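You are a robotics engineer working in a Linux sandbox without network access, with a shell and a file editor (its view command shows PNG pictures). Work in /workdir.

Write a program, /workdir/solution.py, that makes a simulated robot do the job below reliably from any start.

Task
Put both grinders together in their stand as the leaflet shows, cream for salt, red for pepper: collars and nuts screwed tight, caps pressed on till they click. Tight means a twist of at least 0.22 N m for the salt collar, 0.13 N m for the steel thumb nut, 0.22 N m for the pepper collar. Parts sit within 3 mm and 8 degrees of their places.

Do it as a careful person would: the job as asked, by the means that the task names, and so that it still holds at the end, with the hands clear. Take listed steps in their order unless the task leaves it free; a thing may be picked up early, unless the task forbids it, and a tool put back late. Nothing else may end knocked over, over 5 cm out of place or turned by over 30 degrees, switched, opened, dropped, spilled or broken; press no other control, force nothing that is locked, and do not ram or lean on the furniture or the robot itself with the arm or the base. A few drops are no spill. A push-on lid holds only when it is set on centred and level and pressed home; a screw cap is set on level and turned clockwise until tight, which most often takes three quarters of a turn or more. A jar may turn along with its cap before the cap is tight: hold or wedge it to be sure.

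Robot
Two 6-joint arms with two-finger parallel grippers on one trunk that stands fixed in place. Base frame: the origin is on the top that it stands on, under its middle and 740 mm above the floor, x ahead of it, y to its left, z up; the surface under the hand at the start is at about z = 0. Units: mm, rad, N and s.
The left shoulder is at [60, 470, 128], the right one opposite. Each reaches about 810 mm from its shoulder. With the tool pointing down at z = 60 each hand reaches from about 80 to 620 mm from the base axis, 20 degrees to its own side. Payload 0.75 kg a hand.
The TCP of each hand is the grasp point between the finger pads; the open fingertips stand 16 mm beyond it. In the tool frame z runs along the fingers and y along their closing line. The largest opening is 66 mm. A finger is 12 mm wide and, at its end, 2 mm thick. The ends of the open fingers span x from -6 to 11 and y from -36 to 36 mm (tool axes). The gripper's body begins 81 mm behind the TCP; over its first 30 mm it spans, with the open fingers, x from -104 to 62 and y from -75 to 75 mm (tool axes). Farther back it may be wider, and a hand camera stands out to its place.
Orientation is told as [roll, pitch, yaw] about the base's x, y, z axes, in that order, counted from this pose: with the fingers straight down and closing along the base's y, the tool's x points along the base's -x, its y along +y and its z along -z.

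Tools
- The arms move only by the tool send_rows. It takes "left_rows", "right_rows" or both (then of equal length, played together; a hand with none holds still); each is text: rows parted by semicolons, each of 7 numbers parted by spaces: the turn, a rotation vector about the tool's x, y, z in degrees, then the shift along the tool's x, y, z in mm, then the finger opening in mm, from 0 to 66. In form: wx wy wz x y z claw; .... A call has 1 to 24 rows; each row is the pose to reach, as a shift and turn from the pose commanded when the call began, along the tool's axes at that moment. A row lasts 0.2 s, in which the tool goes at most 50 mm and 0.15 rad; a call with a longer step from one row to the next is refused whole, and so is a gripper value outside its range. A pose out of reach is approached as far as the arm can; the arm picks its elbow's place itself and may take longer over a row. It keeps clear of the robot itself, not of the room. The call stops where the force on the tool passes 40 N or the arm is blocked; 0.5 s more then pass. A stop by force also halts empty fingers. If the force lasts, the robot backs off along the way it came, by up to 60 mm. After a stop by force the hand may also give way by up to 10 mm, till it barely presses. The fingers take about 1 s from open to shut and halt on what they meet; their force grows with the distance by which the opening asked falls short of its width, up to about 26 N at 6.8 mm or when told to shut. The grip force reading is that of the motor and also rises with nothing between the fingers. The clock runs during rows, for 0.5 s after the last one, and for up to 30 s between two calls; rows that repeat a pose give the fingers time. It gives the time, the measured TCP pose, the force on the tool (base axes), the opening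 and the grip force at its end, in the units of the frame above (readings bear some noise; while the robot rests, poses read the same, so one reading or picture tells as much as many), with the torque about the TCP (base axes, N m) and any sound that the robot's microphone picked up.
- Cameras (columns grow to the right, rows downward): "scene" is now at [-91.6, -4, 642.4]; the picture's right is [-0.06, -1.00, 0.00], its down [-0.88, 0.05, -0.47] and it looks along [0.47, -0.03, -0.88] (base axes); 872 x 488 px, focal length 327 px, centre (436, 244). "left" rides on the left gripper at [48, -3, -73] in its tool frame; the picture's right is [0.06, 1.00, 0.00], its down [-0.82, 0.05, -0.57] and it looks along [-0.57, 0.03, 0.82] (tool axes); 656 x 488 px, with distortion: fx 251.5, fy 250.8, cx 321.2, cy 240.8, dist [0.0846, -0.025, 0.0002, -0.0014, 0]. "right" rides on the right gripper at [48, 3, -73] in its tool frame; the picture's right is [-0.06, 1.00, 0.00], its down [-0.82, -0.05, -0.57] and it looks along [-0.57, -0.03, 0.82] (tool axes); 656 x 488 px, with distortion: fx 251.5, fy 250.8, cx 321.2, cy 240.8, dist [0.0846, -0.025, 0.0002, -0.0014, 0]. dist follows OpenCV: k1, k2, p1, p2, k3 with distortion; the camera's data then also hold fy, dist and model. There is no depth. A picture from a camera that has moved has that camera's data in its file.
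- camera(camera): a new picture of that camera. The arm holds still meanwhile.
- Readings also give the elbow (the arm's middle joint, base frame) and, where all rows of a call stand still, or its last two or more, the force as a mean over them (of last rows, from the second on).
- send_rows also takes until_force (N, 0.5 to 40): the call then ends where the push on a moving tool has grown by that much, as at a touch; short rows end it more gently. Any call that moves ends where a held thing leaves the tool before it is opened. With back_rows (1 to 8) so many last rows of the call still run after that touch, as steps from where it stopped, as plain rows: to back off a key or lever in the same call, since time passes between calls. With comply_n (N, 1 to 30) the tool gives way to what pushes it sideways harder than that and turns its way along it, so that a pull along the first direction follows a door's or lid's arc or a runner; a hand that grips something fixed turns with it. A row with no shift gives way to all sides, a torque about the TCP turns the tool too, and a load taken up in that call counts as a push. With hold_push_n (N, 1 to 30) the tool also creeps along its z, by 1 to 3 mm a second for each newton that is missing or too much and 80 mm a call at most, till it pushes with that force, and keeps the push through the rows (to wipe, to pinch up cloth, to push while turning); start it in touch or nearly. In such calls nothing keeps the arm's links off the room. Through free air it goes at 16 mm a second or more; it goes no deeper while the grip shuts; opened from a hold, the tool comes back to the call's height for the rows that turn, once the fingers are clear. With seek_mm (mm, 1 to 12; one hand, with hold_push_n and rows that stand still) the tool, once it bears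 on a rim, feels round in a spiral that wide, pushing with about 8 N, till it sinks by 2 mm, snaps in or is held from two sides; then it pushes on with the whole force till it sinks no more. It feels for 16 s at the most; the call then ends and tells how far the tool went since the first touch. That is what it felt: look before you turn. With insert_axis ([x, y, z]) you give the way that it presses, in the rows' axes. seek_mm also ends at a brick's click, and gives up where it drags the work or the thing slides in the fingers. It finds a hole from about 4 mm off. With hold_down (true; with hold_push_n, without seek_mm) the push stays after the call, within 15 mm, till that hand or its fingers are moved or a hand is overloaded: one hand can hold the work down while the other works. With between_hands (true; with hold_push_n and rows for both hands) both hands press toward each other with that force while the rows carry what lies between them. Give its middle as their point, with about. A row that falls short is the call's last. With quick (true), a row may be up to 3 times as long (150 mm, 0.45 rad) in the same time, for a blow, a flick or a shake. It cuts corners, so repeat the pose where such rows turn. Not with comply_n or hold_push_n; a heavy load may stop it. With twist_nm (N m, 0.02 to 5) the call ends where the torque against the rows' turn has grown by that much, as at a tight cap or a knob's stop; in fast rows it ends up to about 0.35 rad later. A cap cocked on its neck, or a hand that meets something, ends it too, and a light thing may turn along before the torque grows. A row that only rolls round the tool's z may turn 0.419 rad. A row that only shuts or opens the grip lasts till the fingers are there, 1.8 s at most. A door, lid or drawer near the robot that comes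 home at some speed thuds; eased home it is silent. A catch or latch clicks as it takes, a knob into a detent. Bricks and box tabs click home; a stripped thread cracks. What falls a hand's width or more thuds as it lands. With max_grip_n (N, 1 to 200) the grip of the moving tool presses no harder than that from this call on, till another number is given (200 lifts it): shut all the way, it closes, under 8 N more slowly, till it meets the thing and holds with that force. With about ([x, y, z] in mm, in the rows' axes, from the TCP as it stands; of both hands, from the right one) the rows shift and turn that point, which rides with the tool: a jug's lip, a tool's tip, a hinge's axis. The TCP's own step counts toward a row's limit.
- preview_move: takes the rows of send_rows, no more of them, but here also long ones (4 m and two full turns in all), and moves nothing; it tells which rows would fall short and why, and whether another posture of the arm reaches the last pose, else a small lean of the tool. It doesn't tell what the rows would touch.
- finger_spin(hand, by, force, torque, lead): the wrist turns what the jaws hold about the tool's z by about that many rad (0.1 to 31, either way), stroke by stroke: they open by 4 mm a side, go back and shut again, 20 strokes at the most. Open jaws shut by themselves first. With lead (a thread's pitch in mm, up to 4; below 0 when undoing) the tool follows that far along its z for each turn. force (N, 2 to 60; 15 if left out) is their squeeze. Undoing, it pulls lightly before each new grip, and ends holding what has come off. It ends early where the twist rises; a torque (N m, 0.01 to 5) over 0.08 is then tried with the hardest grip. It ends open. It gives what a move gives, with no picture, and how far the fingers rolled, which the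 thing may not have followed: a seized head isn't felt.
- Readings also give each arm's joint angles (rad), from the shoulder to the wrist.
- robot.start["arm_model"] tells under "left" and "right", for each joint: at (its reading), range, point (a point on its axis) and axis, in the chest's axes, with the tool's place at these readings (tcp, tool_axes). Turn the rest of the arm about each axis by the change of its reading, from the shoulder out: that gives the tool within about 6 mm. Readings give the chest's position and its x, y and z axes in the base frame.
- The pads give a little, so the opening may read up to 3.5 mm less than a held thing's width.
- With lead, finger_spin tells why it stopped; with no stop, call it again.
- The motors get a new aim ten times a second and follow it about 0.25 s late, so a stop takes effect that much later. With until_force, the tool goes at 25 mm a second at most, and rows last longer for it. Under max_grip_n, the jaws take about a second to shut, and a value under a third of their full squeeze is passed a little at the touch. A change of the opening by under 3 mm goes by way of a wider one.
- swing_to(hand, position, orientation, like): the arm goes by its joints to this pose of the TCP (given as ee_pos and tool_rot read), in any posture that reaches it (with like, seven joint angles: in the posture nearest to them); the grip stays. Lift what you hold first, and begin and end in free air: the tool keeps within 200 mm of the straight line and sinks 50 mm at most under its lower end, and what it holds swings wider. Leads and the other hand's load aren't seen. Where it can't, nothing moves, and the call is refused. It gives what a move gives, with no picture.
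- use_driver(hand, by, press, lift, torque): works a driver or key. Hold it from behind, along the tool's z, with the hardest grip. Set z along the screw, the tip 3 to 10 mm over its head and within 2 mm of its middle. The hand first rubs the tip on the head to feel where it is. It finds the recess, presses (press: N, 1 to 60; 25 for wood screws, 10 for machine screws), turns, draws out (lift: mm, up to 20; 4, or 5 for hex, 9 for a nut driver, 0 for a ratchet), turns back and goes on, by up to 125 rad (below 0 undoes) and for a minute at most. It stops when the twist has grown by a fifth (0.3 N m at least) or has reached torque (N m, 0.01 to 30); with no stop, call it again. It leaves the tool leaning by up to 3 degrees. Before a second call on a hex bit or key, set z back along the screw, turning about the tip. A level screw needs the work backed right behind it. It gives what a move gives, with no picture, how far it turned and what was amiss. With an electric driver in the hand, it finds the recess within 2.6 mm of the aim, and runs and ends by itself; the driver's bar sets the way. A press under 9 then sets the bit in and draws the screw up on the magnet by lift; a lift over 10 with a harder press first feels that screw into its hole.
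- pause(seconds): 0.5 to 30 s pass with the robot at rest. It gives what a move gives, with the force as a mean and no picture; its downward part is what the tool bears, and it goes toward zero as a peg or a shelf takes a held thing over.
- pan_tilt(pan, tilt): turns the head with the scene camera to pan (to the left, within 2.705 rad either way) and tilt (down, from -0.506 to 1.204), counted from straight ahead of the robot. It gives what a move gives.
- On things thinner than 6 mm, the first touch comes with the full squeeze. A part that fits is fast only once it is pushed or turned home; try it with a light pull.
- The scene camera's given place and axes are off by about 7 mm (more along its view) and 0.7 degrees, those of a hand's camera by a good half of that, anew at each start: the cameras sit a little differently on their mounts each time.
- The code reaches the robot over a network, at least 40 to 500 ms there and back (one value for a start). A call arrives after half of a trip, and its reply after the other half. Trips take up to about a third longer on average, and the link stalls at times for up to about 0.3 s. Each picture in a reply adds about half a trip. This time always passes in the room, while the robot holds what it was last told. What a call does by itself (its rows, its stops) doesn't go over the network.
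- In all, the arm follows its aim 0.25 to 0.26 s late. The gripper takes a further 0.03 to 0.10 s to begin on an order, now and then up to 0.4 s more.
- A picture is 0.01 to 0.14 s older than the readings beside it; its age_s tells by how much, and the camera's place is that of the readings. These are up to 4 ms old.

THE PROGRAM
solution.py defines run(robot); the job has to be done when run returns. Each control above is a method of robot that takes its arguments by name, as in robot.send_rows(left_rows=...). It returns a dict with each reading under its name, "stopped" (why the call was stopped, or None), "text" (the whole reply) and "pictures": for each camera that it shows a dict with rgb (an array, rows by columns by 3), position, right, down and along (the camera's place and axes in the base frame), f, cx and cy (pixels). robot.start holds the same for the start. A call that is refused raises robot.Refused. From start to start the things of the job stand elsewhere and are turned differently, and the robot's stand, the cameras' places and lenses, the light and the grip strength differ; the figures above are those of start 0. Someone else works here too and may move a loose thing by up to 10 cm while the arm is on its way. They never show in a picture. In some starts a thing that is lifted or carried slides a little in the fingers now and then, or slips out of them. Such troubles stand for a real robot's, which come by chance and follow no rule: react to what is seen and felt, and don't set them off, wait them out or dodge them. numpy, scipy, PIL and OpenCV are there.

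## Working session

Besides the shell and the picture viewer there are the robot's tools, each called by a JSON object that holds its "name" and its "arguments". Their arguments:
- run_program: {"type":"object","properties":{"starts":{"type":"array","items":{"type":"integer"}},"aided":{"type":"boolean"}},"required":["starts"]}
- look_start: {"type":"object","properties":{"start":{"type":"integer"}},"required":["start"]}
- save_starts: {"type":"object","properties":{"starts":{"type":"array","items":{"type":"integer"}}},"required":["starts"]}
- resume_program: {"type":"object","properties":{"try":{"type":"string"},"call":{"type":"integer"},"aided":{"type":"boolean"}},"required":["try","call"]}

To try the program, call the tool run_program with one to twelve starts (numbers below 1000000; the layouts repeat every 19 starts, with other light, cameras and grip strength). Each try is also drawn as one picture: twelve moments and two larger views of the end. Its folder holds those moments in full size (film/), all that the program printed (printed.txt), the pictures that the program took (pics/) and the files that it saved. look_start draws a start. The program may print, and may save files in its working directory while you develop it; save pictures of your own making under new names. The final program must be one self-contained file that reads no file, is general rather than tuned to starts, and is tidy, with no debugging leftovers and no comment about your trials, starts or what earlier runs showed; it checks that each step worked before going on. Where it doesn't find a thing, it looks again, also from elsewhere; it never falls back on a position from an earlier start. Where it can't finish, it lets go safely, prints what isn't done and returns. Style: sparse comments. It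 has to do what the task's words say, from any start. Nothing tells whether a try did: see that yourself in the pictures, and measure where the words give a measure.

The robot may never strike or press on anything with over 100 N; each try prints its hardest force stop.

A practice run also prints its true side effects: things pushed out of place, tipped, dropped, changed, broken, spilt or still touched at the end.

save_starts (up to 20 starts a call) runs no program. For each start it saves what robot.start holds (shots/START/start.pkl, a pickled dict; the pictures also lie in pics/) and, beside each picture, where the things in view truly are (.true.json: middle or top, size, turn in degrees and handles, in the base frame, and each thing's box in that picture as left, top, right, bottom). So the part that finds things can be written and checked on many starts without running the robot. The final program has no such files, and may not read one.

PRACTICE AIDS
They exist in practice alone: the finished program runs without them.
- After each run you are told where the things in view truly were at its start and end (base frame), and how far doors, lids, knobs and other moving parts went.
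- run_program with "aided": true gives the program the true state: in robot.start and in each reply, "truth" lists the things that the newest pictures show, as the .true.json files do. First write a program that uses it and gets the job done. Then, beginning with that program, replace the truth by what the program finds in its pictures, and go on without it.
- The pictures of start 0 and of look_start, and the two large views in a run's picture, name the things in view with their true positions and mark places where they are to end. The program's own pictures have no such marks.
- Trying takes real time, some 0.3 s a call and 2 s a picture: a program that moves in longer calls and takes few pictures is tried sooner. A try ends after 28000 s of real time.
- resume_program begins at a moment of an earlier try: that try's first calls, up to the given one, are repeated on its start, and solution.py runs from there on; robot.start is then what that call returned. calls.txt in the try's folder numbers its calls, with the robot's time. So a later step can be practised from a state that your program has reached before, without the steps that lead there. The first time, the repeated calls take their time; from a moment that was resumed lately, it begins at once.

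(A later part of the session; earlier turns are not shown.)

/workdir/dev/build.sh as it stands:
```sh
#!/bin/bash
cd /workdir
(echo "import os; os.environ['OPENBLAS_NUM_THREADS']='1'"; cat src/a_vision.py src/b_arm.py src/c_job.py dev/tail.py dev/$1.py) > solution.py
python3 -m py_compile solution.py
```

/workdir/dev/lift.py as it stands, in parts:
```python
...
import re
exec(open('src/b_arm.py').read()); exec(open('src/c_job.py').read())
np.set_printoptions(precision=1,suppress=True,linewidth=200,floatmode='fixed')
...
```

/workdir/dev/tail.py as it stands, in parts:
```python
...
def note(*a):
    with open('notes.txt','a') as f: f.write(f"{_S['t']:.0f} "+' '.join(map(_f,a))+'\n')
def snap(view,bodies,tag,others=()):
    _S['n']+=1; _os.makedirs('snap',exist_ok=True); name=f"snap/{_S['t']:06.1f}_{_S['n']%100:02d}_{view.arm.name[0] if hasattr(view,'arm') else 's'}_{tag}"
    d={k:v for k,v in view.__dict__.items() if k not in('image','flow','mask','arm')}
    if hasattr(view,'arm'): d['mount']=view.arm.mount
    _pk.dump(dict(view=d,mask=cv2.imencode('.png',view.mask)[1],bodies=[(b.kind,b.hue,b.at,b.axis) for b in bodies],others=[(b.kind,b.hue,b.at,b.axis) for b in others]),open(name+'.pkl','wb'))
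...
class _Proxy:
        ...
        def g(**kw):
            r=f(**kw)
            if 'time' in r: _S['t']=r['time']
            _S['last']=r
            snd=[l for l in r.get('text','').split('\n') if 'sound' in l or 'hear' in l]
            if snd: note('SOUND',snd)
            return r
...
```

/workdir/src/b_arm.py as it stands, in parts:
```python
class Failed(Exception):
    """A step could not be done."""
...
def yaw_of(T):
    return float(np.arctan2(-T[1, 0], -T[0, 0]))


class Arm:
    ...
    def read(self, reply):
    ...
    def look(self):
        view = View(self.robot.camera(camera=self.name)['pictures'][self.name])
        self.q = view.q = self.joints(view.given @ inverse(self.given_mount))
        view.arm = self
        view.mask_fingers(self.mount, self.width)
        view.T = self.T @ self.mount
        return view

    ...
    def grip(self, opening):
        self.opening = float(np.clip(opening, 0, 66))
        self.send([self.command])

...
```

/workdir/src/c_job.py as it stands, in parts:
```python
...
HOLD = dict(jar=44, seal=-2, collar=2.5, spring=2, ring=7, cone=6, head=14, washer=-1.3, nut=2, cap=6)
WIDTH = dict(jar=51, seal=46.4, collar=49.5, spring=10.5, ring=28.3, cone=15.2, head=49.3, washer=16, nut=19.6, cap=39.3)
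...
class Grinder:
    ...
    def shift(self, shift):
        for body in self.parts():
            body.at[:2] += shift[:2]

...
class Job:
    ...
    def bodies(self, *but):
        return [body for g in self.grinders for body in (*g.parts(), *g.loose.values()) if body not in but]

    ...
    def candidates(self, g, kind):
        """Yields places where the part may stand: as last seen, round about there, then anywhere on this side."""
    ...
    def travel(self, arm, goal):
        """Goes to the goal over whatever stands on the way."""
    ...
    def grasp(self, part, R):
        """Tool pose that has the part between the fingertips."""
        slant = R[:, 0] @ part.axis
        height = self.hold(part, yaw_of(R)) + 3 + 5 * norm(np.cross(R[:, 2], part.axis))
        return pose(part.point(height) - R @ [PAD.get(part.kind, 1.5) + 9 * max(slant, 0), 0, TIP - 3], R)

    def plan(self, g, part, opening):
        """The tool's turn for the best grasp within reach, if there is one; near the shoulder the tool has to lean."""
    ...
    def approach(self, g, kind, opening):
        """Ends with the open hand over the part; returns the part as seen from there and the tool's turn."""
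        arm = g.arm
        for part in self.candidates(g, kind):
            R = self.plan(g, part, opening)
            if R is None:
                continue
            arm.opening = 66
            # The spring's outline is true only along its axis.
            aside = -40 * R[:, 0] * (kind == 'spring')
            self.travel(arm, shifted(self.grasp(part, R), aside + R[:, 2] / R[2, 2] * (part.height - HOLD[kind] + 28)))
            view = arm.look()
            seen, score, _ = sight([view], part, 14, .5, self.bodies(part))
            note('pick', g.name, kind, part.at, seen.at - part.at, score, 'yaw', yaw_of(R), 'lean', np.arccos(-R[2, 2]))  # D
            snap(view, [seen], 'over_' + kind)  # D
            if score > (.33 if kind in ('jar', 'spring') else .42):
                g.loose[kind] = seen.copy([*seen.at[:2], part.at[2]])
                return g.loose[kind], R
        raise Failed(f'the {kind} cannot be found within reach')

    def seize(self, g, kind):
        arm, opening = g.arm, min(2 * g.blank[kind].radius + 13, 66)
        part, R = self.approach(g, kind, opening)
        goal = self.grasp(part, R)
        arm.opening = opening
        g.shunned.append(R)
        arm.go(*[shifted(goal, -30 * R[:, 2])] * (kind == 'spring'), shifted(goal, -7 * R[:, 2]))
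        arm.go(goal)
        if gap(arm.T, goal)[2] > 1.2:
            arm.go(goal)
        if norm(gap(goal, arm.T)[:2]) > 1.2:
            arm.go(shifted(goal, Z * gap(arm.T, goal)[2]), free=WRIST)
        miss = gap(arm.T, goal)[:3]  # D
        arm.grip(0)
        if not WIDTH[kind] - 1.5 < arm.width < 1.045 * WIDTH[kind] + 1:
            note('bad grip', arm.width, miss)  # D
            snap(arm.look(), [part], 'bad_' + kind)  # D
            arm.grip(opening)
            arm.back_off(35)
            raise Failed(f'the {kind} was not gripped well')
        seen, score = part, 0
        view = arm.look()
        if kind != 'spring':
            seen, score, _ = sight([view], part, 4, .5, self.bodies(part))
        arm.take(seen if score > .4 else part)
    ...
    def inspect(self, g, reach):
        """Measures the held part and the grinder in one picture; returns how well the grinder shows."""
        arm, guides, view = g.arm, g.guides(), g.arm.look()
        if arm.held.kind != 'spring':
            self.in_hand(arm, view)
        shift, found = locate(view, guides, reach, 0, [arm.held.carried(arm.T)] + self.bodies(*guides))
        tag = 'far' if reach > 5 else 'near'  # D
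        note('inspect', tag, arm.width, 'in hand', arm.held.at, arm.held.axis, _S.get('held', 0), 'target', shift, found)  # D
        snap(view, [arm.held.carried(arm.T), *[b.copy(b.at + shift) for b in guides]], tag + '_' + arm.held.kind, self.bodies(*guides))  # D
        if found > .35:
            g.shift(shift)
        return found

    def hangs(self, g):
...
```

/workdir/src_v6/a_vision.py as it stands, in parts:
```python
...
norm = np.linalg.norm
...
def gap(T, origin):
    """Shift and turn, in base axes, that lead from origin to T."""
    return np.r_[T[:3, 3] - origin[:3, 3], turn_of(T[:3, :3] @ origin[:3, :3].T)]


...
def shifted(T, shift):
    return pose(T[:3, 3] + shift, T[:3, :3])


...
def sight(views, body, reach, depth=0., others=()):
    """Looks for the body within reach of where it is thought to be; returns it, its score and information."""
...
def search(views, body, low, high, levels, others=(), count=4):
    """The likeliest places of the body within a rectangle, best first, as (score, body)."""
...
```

```bash
cd /workdir; python3 - <<'E'
p='src/c_job.py'; s=open(p).read()
a=s.index("        for part in self.candidates(g, kind):\n            R = self.plan"); b=s.index("        raise Failed(f'the {kind} cannot be found within reach')")
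s=s[:a]+'''        for part in self.candidates(g, kind):
            R, looks = self.plan(g, part, opening), 0
            while R is not None and looks < 3:
                arm.opening, looks = 66, looks + 1
                # The spring's outline is true only along its axis.
                aside = -40 * R[:, 0] * (kind == 'spring')
                self.travel(arm, shifted(self.grasp(part, R), aside + R[:, 2] / R[2, 2] * (part.height - HOLD[kind] + 28)))
                view = arm.look()
                seen, score, _ = sight([view], part, 14, .5, self.bodies(part))
                note('pick', g.name, kind, part.at, seen.at - part.at, score, 'yaw', yaw_of(R), 'lean', np.arccos(-R[2, 2]))  # D
                snap(view, [seen], 'over_' + kind)  # D
                if score < (.33 if kind in ('jar', 'spring') else .42):
                    break
                off, planned = norm((seen.at - part.at)[:2]), R
                part.at[:2] = seen.at[:2]
                if off > 2.5:
                    R = self.plan(g, part, opening)
                if R is not None and norm(R - planned) < .1:
                    g.loose[kind] = part
                    return part, R
'''+s[b:]
s=s.replace('''        miss = gap(arm.T, goal)[:3]  # D
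        arm.grip(0)
        if not WIDTH[kind] - 1.5 < arm.width < 1.045 * WIDTH[kind] + 1:
            note('bad grip', arm.width, miss)  # D''','''        miss = gap(arm.T, goal)[:3]
        if norm(miss) < 5:
            arm.grip(0)
        if not WIDTH[kind] - 1.5 < arm.width < 1.045 * WIDTH[kind] + 1:
            note('bad grip', arm.width, miss)  # D''')
s=s.replace('''        if found > .35:
            g.shift(shift)
        return found
''','''        # Through the jar's glass the well shows poorly.
        if found > (.48 if arm.held.kind == 'jar' and reach < 5 else .35):
            g.shift(shift)
        return found
''')
open(p,'w').write(s)
E
grep -h "gripped" runs/02[0-4]_*/notes.txt | grep miss | python3 -c "
import sys,re,numpy as np
M=np.array([re.search(r'miss \[(.*?)\]',l)[1].split() for l in sys.stdin],float); n=np.linalg.norm(M,axis=1); print(len(n),np.sort(n)[-15:]); print(M[np.argsort(n)[-8:]])"
cat > solution.py <<'E'
import time,os
def run(robot):
    open('a.txt','w').write('x')
    for i in range(3): robot.pause(seconds=10)
    open('b.txt','w').write('x')
E
```

```text
523 [1.80277564 1.84119526 1.86815417 1.93390796 1.94422221 2.03224014
 2.05426386 2.08326667 2.26715681 2.32163735 2.3727621  2.37697286
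 2.596151   2.94788059 3.20156212]
[[ 0.8 -0.9 -1.7]
 [-1.5 -0.8 -1.5]
 [-1.7  1.5 -0.5]
 [-0.9 -1.9 -1.1]
 [ 0.4 -1.5 -1.8]
 [ 0.1  2.3  1.2]
 [-1.7  1.6 -1.8]
 [ 0.   2.5  2. ]]
```

{"name": "run_program", "arguments": {"starts": [0], "aided": true}}

```text
start 0: the program ran to its end; ended at 32 s after 3 calls; force stops 0; side effects: none; picture: runs/025_start0/film.png
truly, at the start (base frame, mm): grinder stand middle [167.0, -5.0, 15.0], turned -93.0 degrees; rock salt jar middle [243.0, 328.0, 43.0], turned -88.0 degrees; jar seal middle [148.0, 325.0, 13.0], turned -88.0 degrees; burr spring middle [62.0, 165.0, 9.0], turned -88.0 degrees; ring burr middle [137.0, 167.0, 11.0], turned -88.0 degrees; cone burr middle [98.0, 206.0, 11.0], turned -88.0 degrees; salt twist head middle [247.0, 172.0, 21.0], turned -88.0 degrees; nylon washer middle [60.0, 245.0, 13.0], turned -88.0 degrees; peppercorn jar middle [247.0, -349.0, 43.0], turned -91.0 degrees; jar seal middle [152.0, -347.0, 13.0], turned -91.0 degrees; ring burr middle [139.0, -189.0, 11.0], turned -91.0 degrees; cone burr middle [101.0, -228.0, 11.0], turned -91.0 degrees; pepper twist head middle [249.0, -193.0, 21.0], turned -91.0 degrees; nylon washer middle [63.0, -268.0, 13.0], turned -91.0 degrees; salt collar middle [245.0, 250.0, 34.0], turned -88.0 degrees; steel thumb nut middle [58.0, 323.0, 10.0], turned -88.0 degrees
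truly, at the end (base frame, mm): grinder stand middle [167.0, -5.0, 15.0], turned -93.0 degrees; rock salt jar middle [243.0, 328.0, 43.0], turned -88.0 degrees; jar seal middle [148.0, 325.0, 13.0], turned -88.0 degrees; burr spring middle [62.0, 165.0, 9.0], turned -88.0 degrees; ring burr middle [137.0, 167.0, 11.0], turned -88.0 degrees; cone burr middle [98.0, 206.0, 11.0], turned -88.0 degrees; salt twist head middle [247.0, 172.0, 21.0], turned -88.0 degrees; nylon washer middle [60.0, 245.0, 13.0], turned -88.0 degrees; peppercorn jar middle [247.0, -349.0, 43.0], turned -91.0 degrees; jar seal middle [152.0, -347.0, 13.0], turned -91.0 degrees; ring burr middle [139.0, -189.0, 11.0], turned -91.0 degrees; cone burr middle [101.0, -228.0, 11.0], turned -91.0 degrees; pepper twist head middle [249.0, -193.0, 21.0], turned -91.0 degrees; nylon washer middle [63.0, -268.0, 13.0], turned -91.0 degrees; salt collar middle [245.0, 250.0, 34.0], turned -88.0 degrees; steel thumb nut middle [58.0, 323.0, 10.0], turned -88.0 degrees
```

{"name": "run_program", "arguments": {"starts": [1], "aided": true}}

```text
start 1: the program ran to its end; ended at 32 s after 3 calls; force stops 0; side effects: none; picture: runs/026_start1/film.png
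truly, at the start (base frame, mm): grinder stand middle [204.0, -29.0, 15.0], turned -79.0 degrees; rock salt jar middle [250.0, 318.0, 43.0], turned -90.0 degrees; jar seal middle [155.0, 318.0, 13.0], turned -90.0 degrees; burr spring middle [65.0, 160.0, 9.0], turned -90.0 degrees; ring burr middle [140.0, 160.0, 11.0], turned -90.0 degrees; cone burr middle [102.0, 200.0, 11.0], turned -90.0 degrees; salt twist head middle [250.0, 162.0, 21.0], turned -90.0 degrees; nylon washer middle [65.0, 240.0, 13.0], turned -90.0 degrees; peppercorn jar middle [250.0, -358.0, 43.0], turned -90.0 degrees; jar seal middle [155.0, -358.0, 13.0], turned -90.0 degrees; burr spring middle [65.0, -200.0, 9.0], turned -90.0 degrees; ring burr middle [140.0, -200.0, 11.0], turned -90.0 degrees; cone burr middle [102.0, -240.0, 11.0], turned -90.0 degrees; pepper twist head middle [250.0, -202.0, 21.0], turned -90.0 degrees; nylon washer middle [65.0, -280.0, 13.0], turned -90.0 degrees; salt collar middle [250.0, 240.0, 34.0], turned -90.0 degrees
truly, at the end (base frame, mm): grinder stand middle [204.0, -29.0, 15.0], turned -79.0 degrees; rock salt jar middle [250.0, 318.0, 43.0], turned -90.0 degrees; jar seal middle [155.0, 318.0, 13.0], turned -90.0 degrees; burr spring middle [65.0, 160.0, 9.0], turned -90.0 degrees; ring burr middle [140.0, 160.0, 11.0], turned -90.0 degrees; cone burr middle [102.0, 200.0, 11.0], turned -90.0 degrees; salt twist head middle [250.0, 162.0, 21.0], turned -90.0 degrees; nylon washer middle [65.0, 240.0, 13.0], turned -90.0 degrees; peppercorn jar middle [250.0, -358.0, 43.0], turned -90.0 degrees; jar seal middle [155.0, -358.0, 13.0], turned -90.0 degrees; burr spring middle [65.0, -200.0, 9.0], turned -90.0 degrees; ring burr middle [140.0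, -200.0, 11.0], turned -90.0 degrees; cone burr middle [102.0, -240.0, 11.0], turned -90.0 degrees; pepper twist head middle [250.0, -202.0, 21.0], turned -90.0 degrees; nylon washer middle [65.0, -280.0, 13.0], turned -90.0 degrees; salt collar middle [250.0, 240.0, 34.0], turned -90.0 degrees
```

```bash
cd /workdir; ls -l --time-style=full-iso runs/025_start0 runs/026_start1; grep -h -B3 -A6 "slipped out" runs/0*/notes.txt | grep -v -E "preview|  bear" | cut -c1-220 | head -120
```

```text
runs/025_start0:
total 1064
-rw-r--r-- 1 agent agent       1 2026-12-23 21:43:32.777275486 +0000 a.txt
-rw-r--r-- 1 agent agent       1 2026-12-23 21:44:01.710063187 +0000 b.txt
-rw-r--r-- 1 agent agent      45 1970-01-01 00:00:00.000000000 +0000 calls.txt
drwxr-xr-x 2 agent agent    4096 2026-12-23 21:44:09.793144670 +0000 film
-rw-r--r-- 1 agent agent 1063223 1970-01-01 00:00:00.000000000 +0000 film.png
drwxr-xr-x 2 agent agent    4096 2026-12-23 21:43:32.560439248 +0000 pics
-rw-r--r-- 1 agent agent       0 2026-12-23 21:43:32.526127029 +0000 printed.txt
-rw-r--r-- 1 agent agent     144 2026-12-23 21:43:32.026813585 +0000 solution.py

runs/026_start1:
total 1004
-rw-r--r-- 1 agent agent       1 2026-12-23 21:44:36.513743191 +0000 a.txt
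-rw-r--r-- 1 agent agent       1 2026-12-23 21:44:57.970271509 +0000 b.txt
-rw-r--r-- 1 agent agent      45 1970-01-01 00:00:00.000000000 +0000 calls.txt
drwxr-xr-x 2 agent agent    4096 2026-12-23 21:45:05.749142157 +0000 film
-rw-r--r-- 1 agent agent 1002157 1970-01-01 00:00:00.000000000 +0000 film.png
drwxr-xr-x 2 agent agent    4096 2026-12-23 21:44:36.282196308 +0000 pics
-rw-r--r-- 1 agent agent       0 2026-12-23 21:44:36.255443944 +0000 printed.txt
-rw-r--r-- 1 agent agent     144 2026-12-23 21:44:35.746414690 +0000 solution.py
1162 STOP stopped in row 10 (left hand): the held thing left the tool; the commanded pose is now the F [-0.1  1.4 -0.1] T [-7.0  1.0  2.0]
1162 MISHAP the nut slipped out of the fingers
1164   go [-0.4  0.5 -2.6  0.3  0.0 -0.1] dq [ 0.8  2.6  4.5 -1.6 -1.5 -0.7] F [-0.4 -0.8 -1.0] 3
1165   go [-0.9  0.3 -0.4 -0.1 -0.1  0.1] dq [-0.2 -4.5  8.6  3.6 -7.2  1.3] F [-1.1  2.0 -0.2] 2
1165 measure salt nut [  0.3   0.4 119.1] ax[0.3 0.4] 0.54 group 0.45 [-0.8  1.6 -1.6] seat 118
1167 measure salt nut [  0.2   0.1 120.8] ax[ 0.3 -2.2] 0.71 group 0.58 [0.0 0.0 1.6] seat 118
1169   go [-1.2 -0.4 -0.7  0.3  0.2 -0.0] dq [2.4 1.3 0.3 1.1 0.4 0.8] F [ 0.9 -2.6  0.5] 3
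1170   go [-0.4 -1.2 -2.4  0.2 -0.0  0.2] dq [-0.0  6.6 -2.4  3.5 -1.4  2.9] F [ 1.4 -4.3  0.1] 1
--
90   go [ 0.4  0.2  0.1  0.0 -0.2 -0.2] dq [-1.1 -0.9  0.6 -0.5 -1.9 -0.9] F [-0.8  0.5  1.2] 1
92 gripped 50.20 miss [0.4 0.2 0.1] seen [-2.9  0.9 -0.0] in hand [ 1.9  0.0 60.6] 0.29
95 STOP stopped in row 11 (left hand): the held thing left the tool; the commanded pose is now the F [ 1.6 -1.9  0.1] T [-3.0  2.0  0.0]
95 MISHAP the jar slipped out of the fingers
98   go [-0.1 -0.1 -1.3 -0.1 -0.1 -0.2] dq [ 0.3 -1.0  5.6 -0.1 -7.2 -3.7] F [ 0.1 -0.6 -1.6] 5
99   go [ 0.3 -1.0  0.8 -0.3 -0.1 -0.1] dq [ 0.3 -1.3 -1.2  1.2 -4.1 -1.2] F [ 0.5 -2.1 -1.1] 5
101   go [ 0.4  0.7  0.9 -0.2 -0.1 -0.2] dq [-1.4 -4.5  3.4  0.5 -2.4 -4.3] F [-1.0  2.6 -0.8] 5
103   go [-1.2  0.4  0.5  0.1 -0.1 -0.1] dq [ 2.6 -3.8  4.3 -2.1 -0.4  1.4] F [-1.1  2.9 -2.2] 5
103 confirmed [('collar', -0.25), ('head', 0.72), ('seal', 0.65), ('cap', 0.24), ('ring', 0.65), ('spring', -1.0), ('cone', -1.0), ('washer', -1.0), ('nut', -1.0)]
103 find jar [(0.27, array([130.7, 216.0,   3.2])), (0.19, array([172.7, 232.1,   4.4])), (0.16, array([317.4,   5.3,   3.4])), (0.12, array([143.4,  56.8,   3.3]))]
--
1204   go [ 0.4 -0.4 -0.1 -0.1 -0.2  0.4] dq [ 0.5  1.1 -1.7 -2.9 -1.4  6.7] F [ 1.1 -6.3  0.8] 1
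1205 regrip 19.70 [-1.8  0.4 21.3]
1212 STOP stopped in row 22 (left hand): the held thing left the tool; the commanded pose is now the F [ 0.1 -1.9  3.8] T [ 9.0  2.0 -3.0]
1212 MISHAP the nut slipped out of the fingers
1215   go [ 0.1  0.3  2.7 -0.2 -0.1  0.0] dq [-0.1 -2.6 -4.2 -0.6  3.3 -0.6] F [-1.8  5.9 -1.2] 3
1220   go [-0.0 -0.1  0.2  0.2  0.2  0.2] dq [-0.7  3.2 -3.6  1.2  5.2  2.2] F [-0.2 -1.0  0.3] 24
1225   go [-1.3  0.9  0.2  0.3 -0.1  0.3] dq [  4.6   6.0  -0.1  -0.2 -10.6   0.4] F [ 0.7  2.3 -1.1] 7
1230   go [ 0.0  0.7 -0.0  0.1 -0.0 -0.1] dq [ 1.1  1.4 -1.2  0.5 -1.1  2.5] F [ 0.1  1.0 -0.7] 3
1232   go [ 0.6  0.8  0.7  0.2 -0.3 -0.2] dq [ 0.7 -0.2 -2.2 -3.1 -2.0  3.7] F [-1.3 -2.7 -0.4] 8
1232 measure pepper nut [  0.1   0.1 118.5] ax[-0.8 -0.0] 0.61 group 0.46 [-0.8  1.6 -1.6] seat 118
--
85   go [-0.6  0.8  0.4  0.1 -0.0  0.1] dq [ 1.4 -2.9  0.9  4.0  0.1  1.4] F [ 0.2 -0.2  0.8] 1
87 gripped 51.00 miss [-0.6  0.8  0.4] seen [-0.1  0.9  0.0] in hand [ 1.7 -0.1 60.0] 0.83
89 STOP stopped in row 9 (right hand): the held thing left the tool; the commanded pose is now the F [2.0 1.5 1.0] T [ 2.0  9.0 -5.0]
89 MISHAP the jar slipped out of the fingers
92   go [-1.4  0.6 -0.7 -0.1  0.1 -0.2] dq [4.0 1.0 1.2 0.2 0.6 8.0] F [-1.6 -2.9 -0.3] 5
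94   go [ 1.0  0.8  0.4  0.1 -0.0  0.1] dq [-1.7  2.7 -4.2 -0.1  0.3 -2.8] F [1.8 2.0 1.0] 5
96   go [ 0.6  0.4  1.1  0.3 -0.1  0.1] dq [-1.9 -2.1 -2.2  0.5 -1.5 -4.3] F [0.7 1.8 0.0] 5
97   go [-0.3 -0.9 -2.2 -0.4  0.3  0.1] dq [-0.6  4.4  3.0 -1.6  2.2 -1.4] F [-1.8 -1.0 -1.0] 5
97 confirmed [('collar', 0.79), ('head', 0.77), ('seal', 0.78), ('cap', 0.73), ('ring', 0.75), ('spring', -1.0), ('cone', 0.62), ('washer', -1.0), ('nut', -1.0)]
97 find jar [(0.31, array([ 256.3, -343.9,    2.7])), (0.14, array([ 208.7, -342.3,    4.2])), (0.1, array([ 257.9, -133.3,    3.5])), (0.1, array([ 314.6, -134.1,    5.1]))]
--
142   go [-0.3  0.1  0.2  0.2  0.1  0.5] dq [ -3.0  -2.9   0.9   4.9   0.3 -11.1] F [-0.9  0.3  1.7] 1
143 gripped 46.20 miss [-0.3  0.1  0.2] seen [-0.5  0.3  1.1] in hand [ 2.8  0.0 15.5] 0.65
147 STOP stopped in row 12 (right hand): the held thing left the tool; the commanded pose is now th F [1.7 0.9 0.1] T [12.0 -2.0  1.0]
147 MISHAP the seal slipped out of the fingers
151   go [-0.5  0.6 -1.5 -0.1  0.0  0.2] dq [ 1.9  2.6  1.8  0.1 -3.0 -2.1] F [-0.5 -2.3 -0.3] 5
154   go [ 1.7  1.1  0.6 -0.1 -0.2  0.0] dq [-2.4  4.9 -7.6 -3.5  3.5 -2.8] F [1.1 2.9 0.4] 5
157   go [-0.2  1.8  0.5  0.3  0.0 -0.2] dq [ 1.2  2.3 -3.4  1.8 -3.9  3.8] F [ 0.3  2.5 -0.4] 5
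160   go [-0.8 -1.0 -1.8 -0.2 -0.1 -0.1] dq [ 2.8 -1.9  7.9 -3.5 -4.3  4.6] F [-0.7 -1.7 -0.4] 5
160 confirmed [('collar', 0.81), ('head', 0.77), ('cap', 0.83), ('ring', 0.72), ('spring', 0.52), ('cone', 0.79), ('washer', 0.58), ('nut', 0.79)]
160 find seal [(0.54, array([ 152.7, -188.7,    8.6])), (-0.25, array([ 226.3, -124.5,    4.2])), (-0.27, array([  60.9, -128.7,    4.9])), (-0.3, array([ 262.2, -124.6,    5.8]))]
--
1138   go [ 0.1 -0.3  0.7 -0.2 -0.4  0.1] dq [ 1.5 -6.1  3.8 -1.3 -5.7  4.2] F [1.4 0.9 0.8] 1
1139 gripped 19.10 miss [ 0.1 -0.3  0.7] seen [-0.1  0.4  0.3] in hand [-2.0 -0.0 17.9] 0.56
1143 STOP stopped in row 9 (left hand): the held thing left the tool; the commanded pose is now the  F [ 1.5 -1.9  0.6] T [-9.0 -5.0  2.0]
1143 MISHAP the nut slipped out of the fingers
1146   go [ 0.2 -0.2  0.4 -0.0 -0.2  0.2] dq [ 0.9 -1.3  0.2 -0.9 -1.4  5.4] F [ 0.4 -0.2  1.6] 5
1150   go [ 1.5 -1.8  2.0 -0.6 -0.2  0.0] dq [-3.1 -0.7 -6.2  4.1 -3.4 -3.5] F [ 1.1 -1.5  0.3] 5
1154   go [ 1.0  0.2 -1.6  0.4  0.1  0.1] dq [-1.9  6.6 -1.3 -2.4  1.2  0.4] F [-0.1  2.7 -0.2] 5
1157   go [-0.9  1.0 -0.9  0.1 -0.2 -0.2] dq [ 2.3 -4.9  8.9 -4.2 -6.0  0.0] F [-1.7  2.0 -1.8] 5
1157 confirmed [('cap', 0.84)]
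1157 find nut [(0.81, array([250.7, 305.1,   3.7])), (0.22, array([145.2, 317.0,   2.9])), (0.22, array([160.5, 316.6,   3.2])), (0.19, array([285.6, 352.9,   2.6]))]
--
447 gripped 28.10 miss [ 0.3 -0.1  0.4] seen [-0.4 -0.3 -0.6] in hand [ 2.7 -0.0 23.8] 0.81
450 SOUND ['heard: thud']
450 STOP stopped in row 10 (right hand): the held thing left the tool; the commanded pose is now th F [2.4 3.0 0.7] T [-5.0  3.0  2.0]
450 MISHAP the ring slipped out of the fingers
452   go [-0.2 -1.6  0.5  0.2  0.1 -0.1] dq [-3.0 -6.6  7.9  3.6 -2.8 -1.5] F [-1.3 -3.1 -1.9] 4
454   go [-0.1  1.3  0.3  0.2 -0.1  0.0] dq [ 1.4  2.0 -3.5 -0.6 -1.8  0.7] F [1.1 3.2 1.0] 5
456   go [ 0.3  0.8  1.6  0.1 -0.0  0.2] dq [ 0.3  1.0 -6.5 -0.2  3.9 -2.8] F [0.9 2.7 1.4] 5
458   go [-0.3  0.0 -0.9 -0.2  0.2 -0.2] dq [-0.1  2.6 -0.1  1.8  1.8  2.5] F [-1.3 -1.7 -1.1] 5
458 confirmed [('head', 0.82), ('cap', 0.86), ('cone', 0.72), ('washer', -1.0), ('nut', -1.0)]
458 find ring [(0.24, array([ 293.2, -169.4,    0.5])), (0.05, array([ 211.7, -171.1,    0.6])), (0.04, array([  96.9, -201.4,    2.2])), (0.01, array([ 168.2, -169.8,    3.6]))]
```

```bash
cd /workdir; dev/build.sh x6; python3 -c "import solution"; python3 -m pyflakes solution.py 2>&1 | head
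```

```text
python3.13: No module named pyflakes
```

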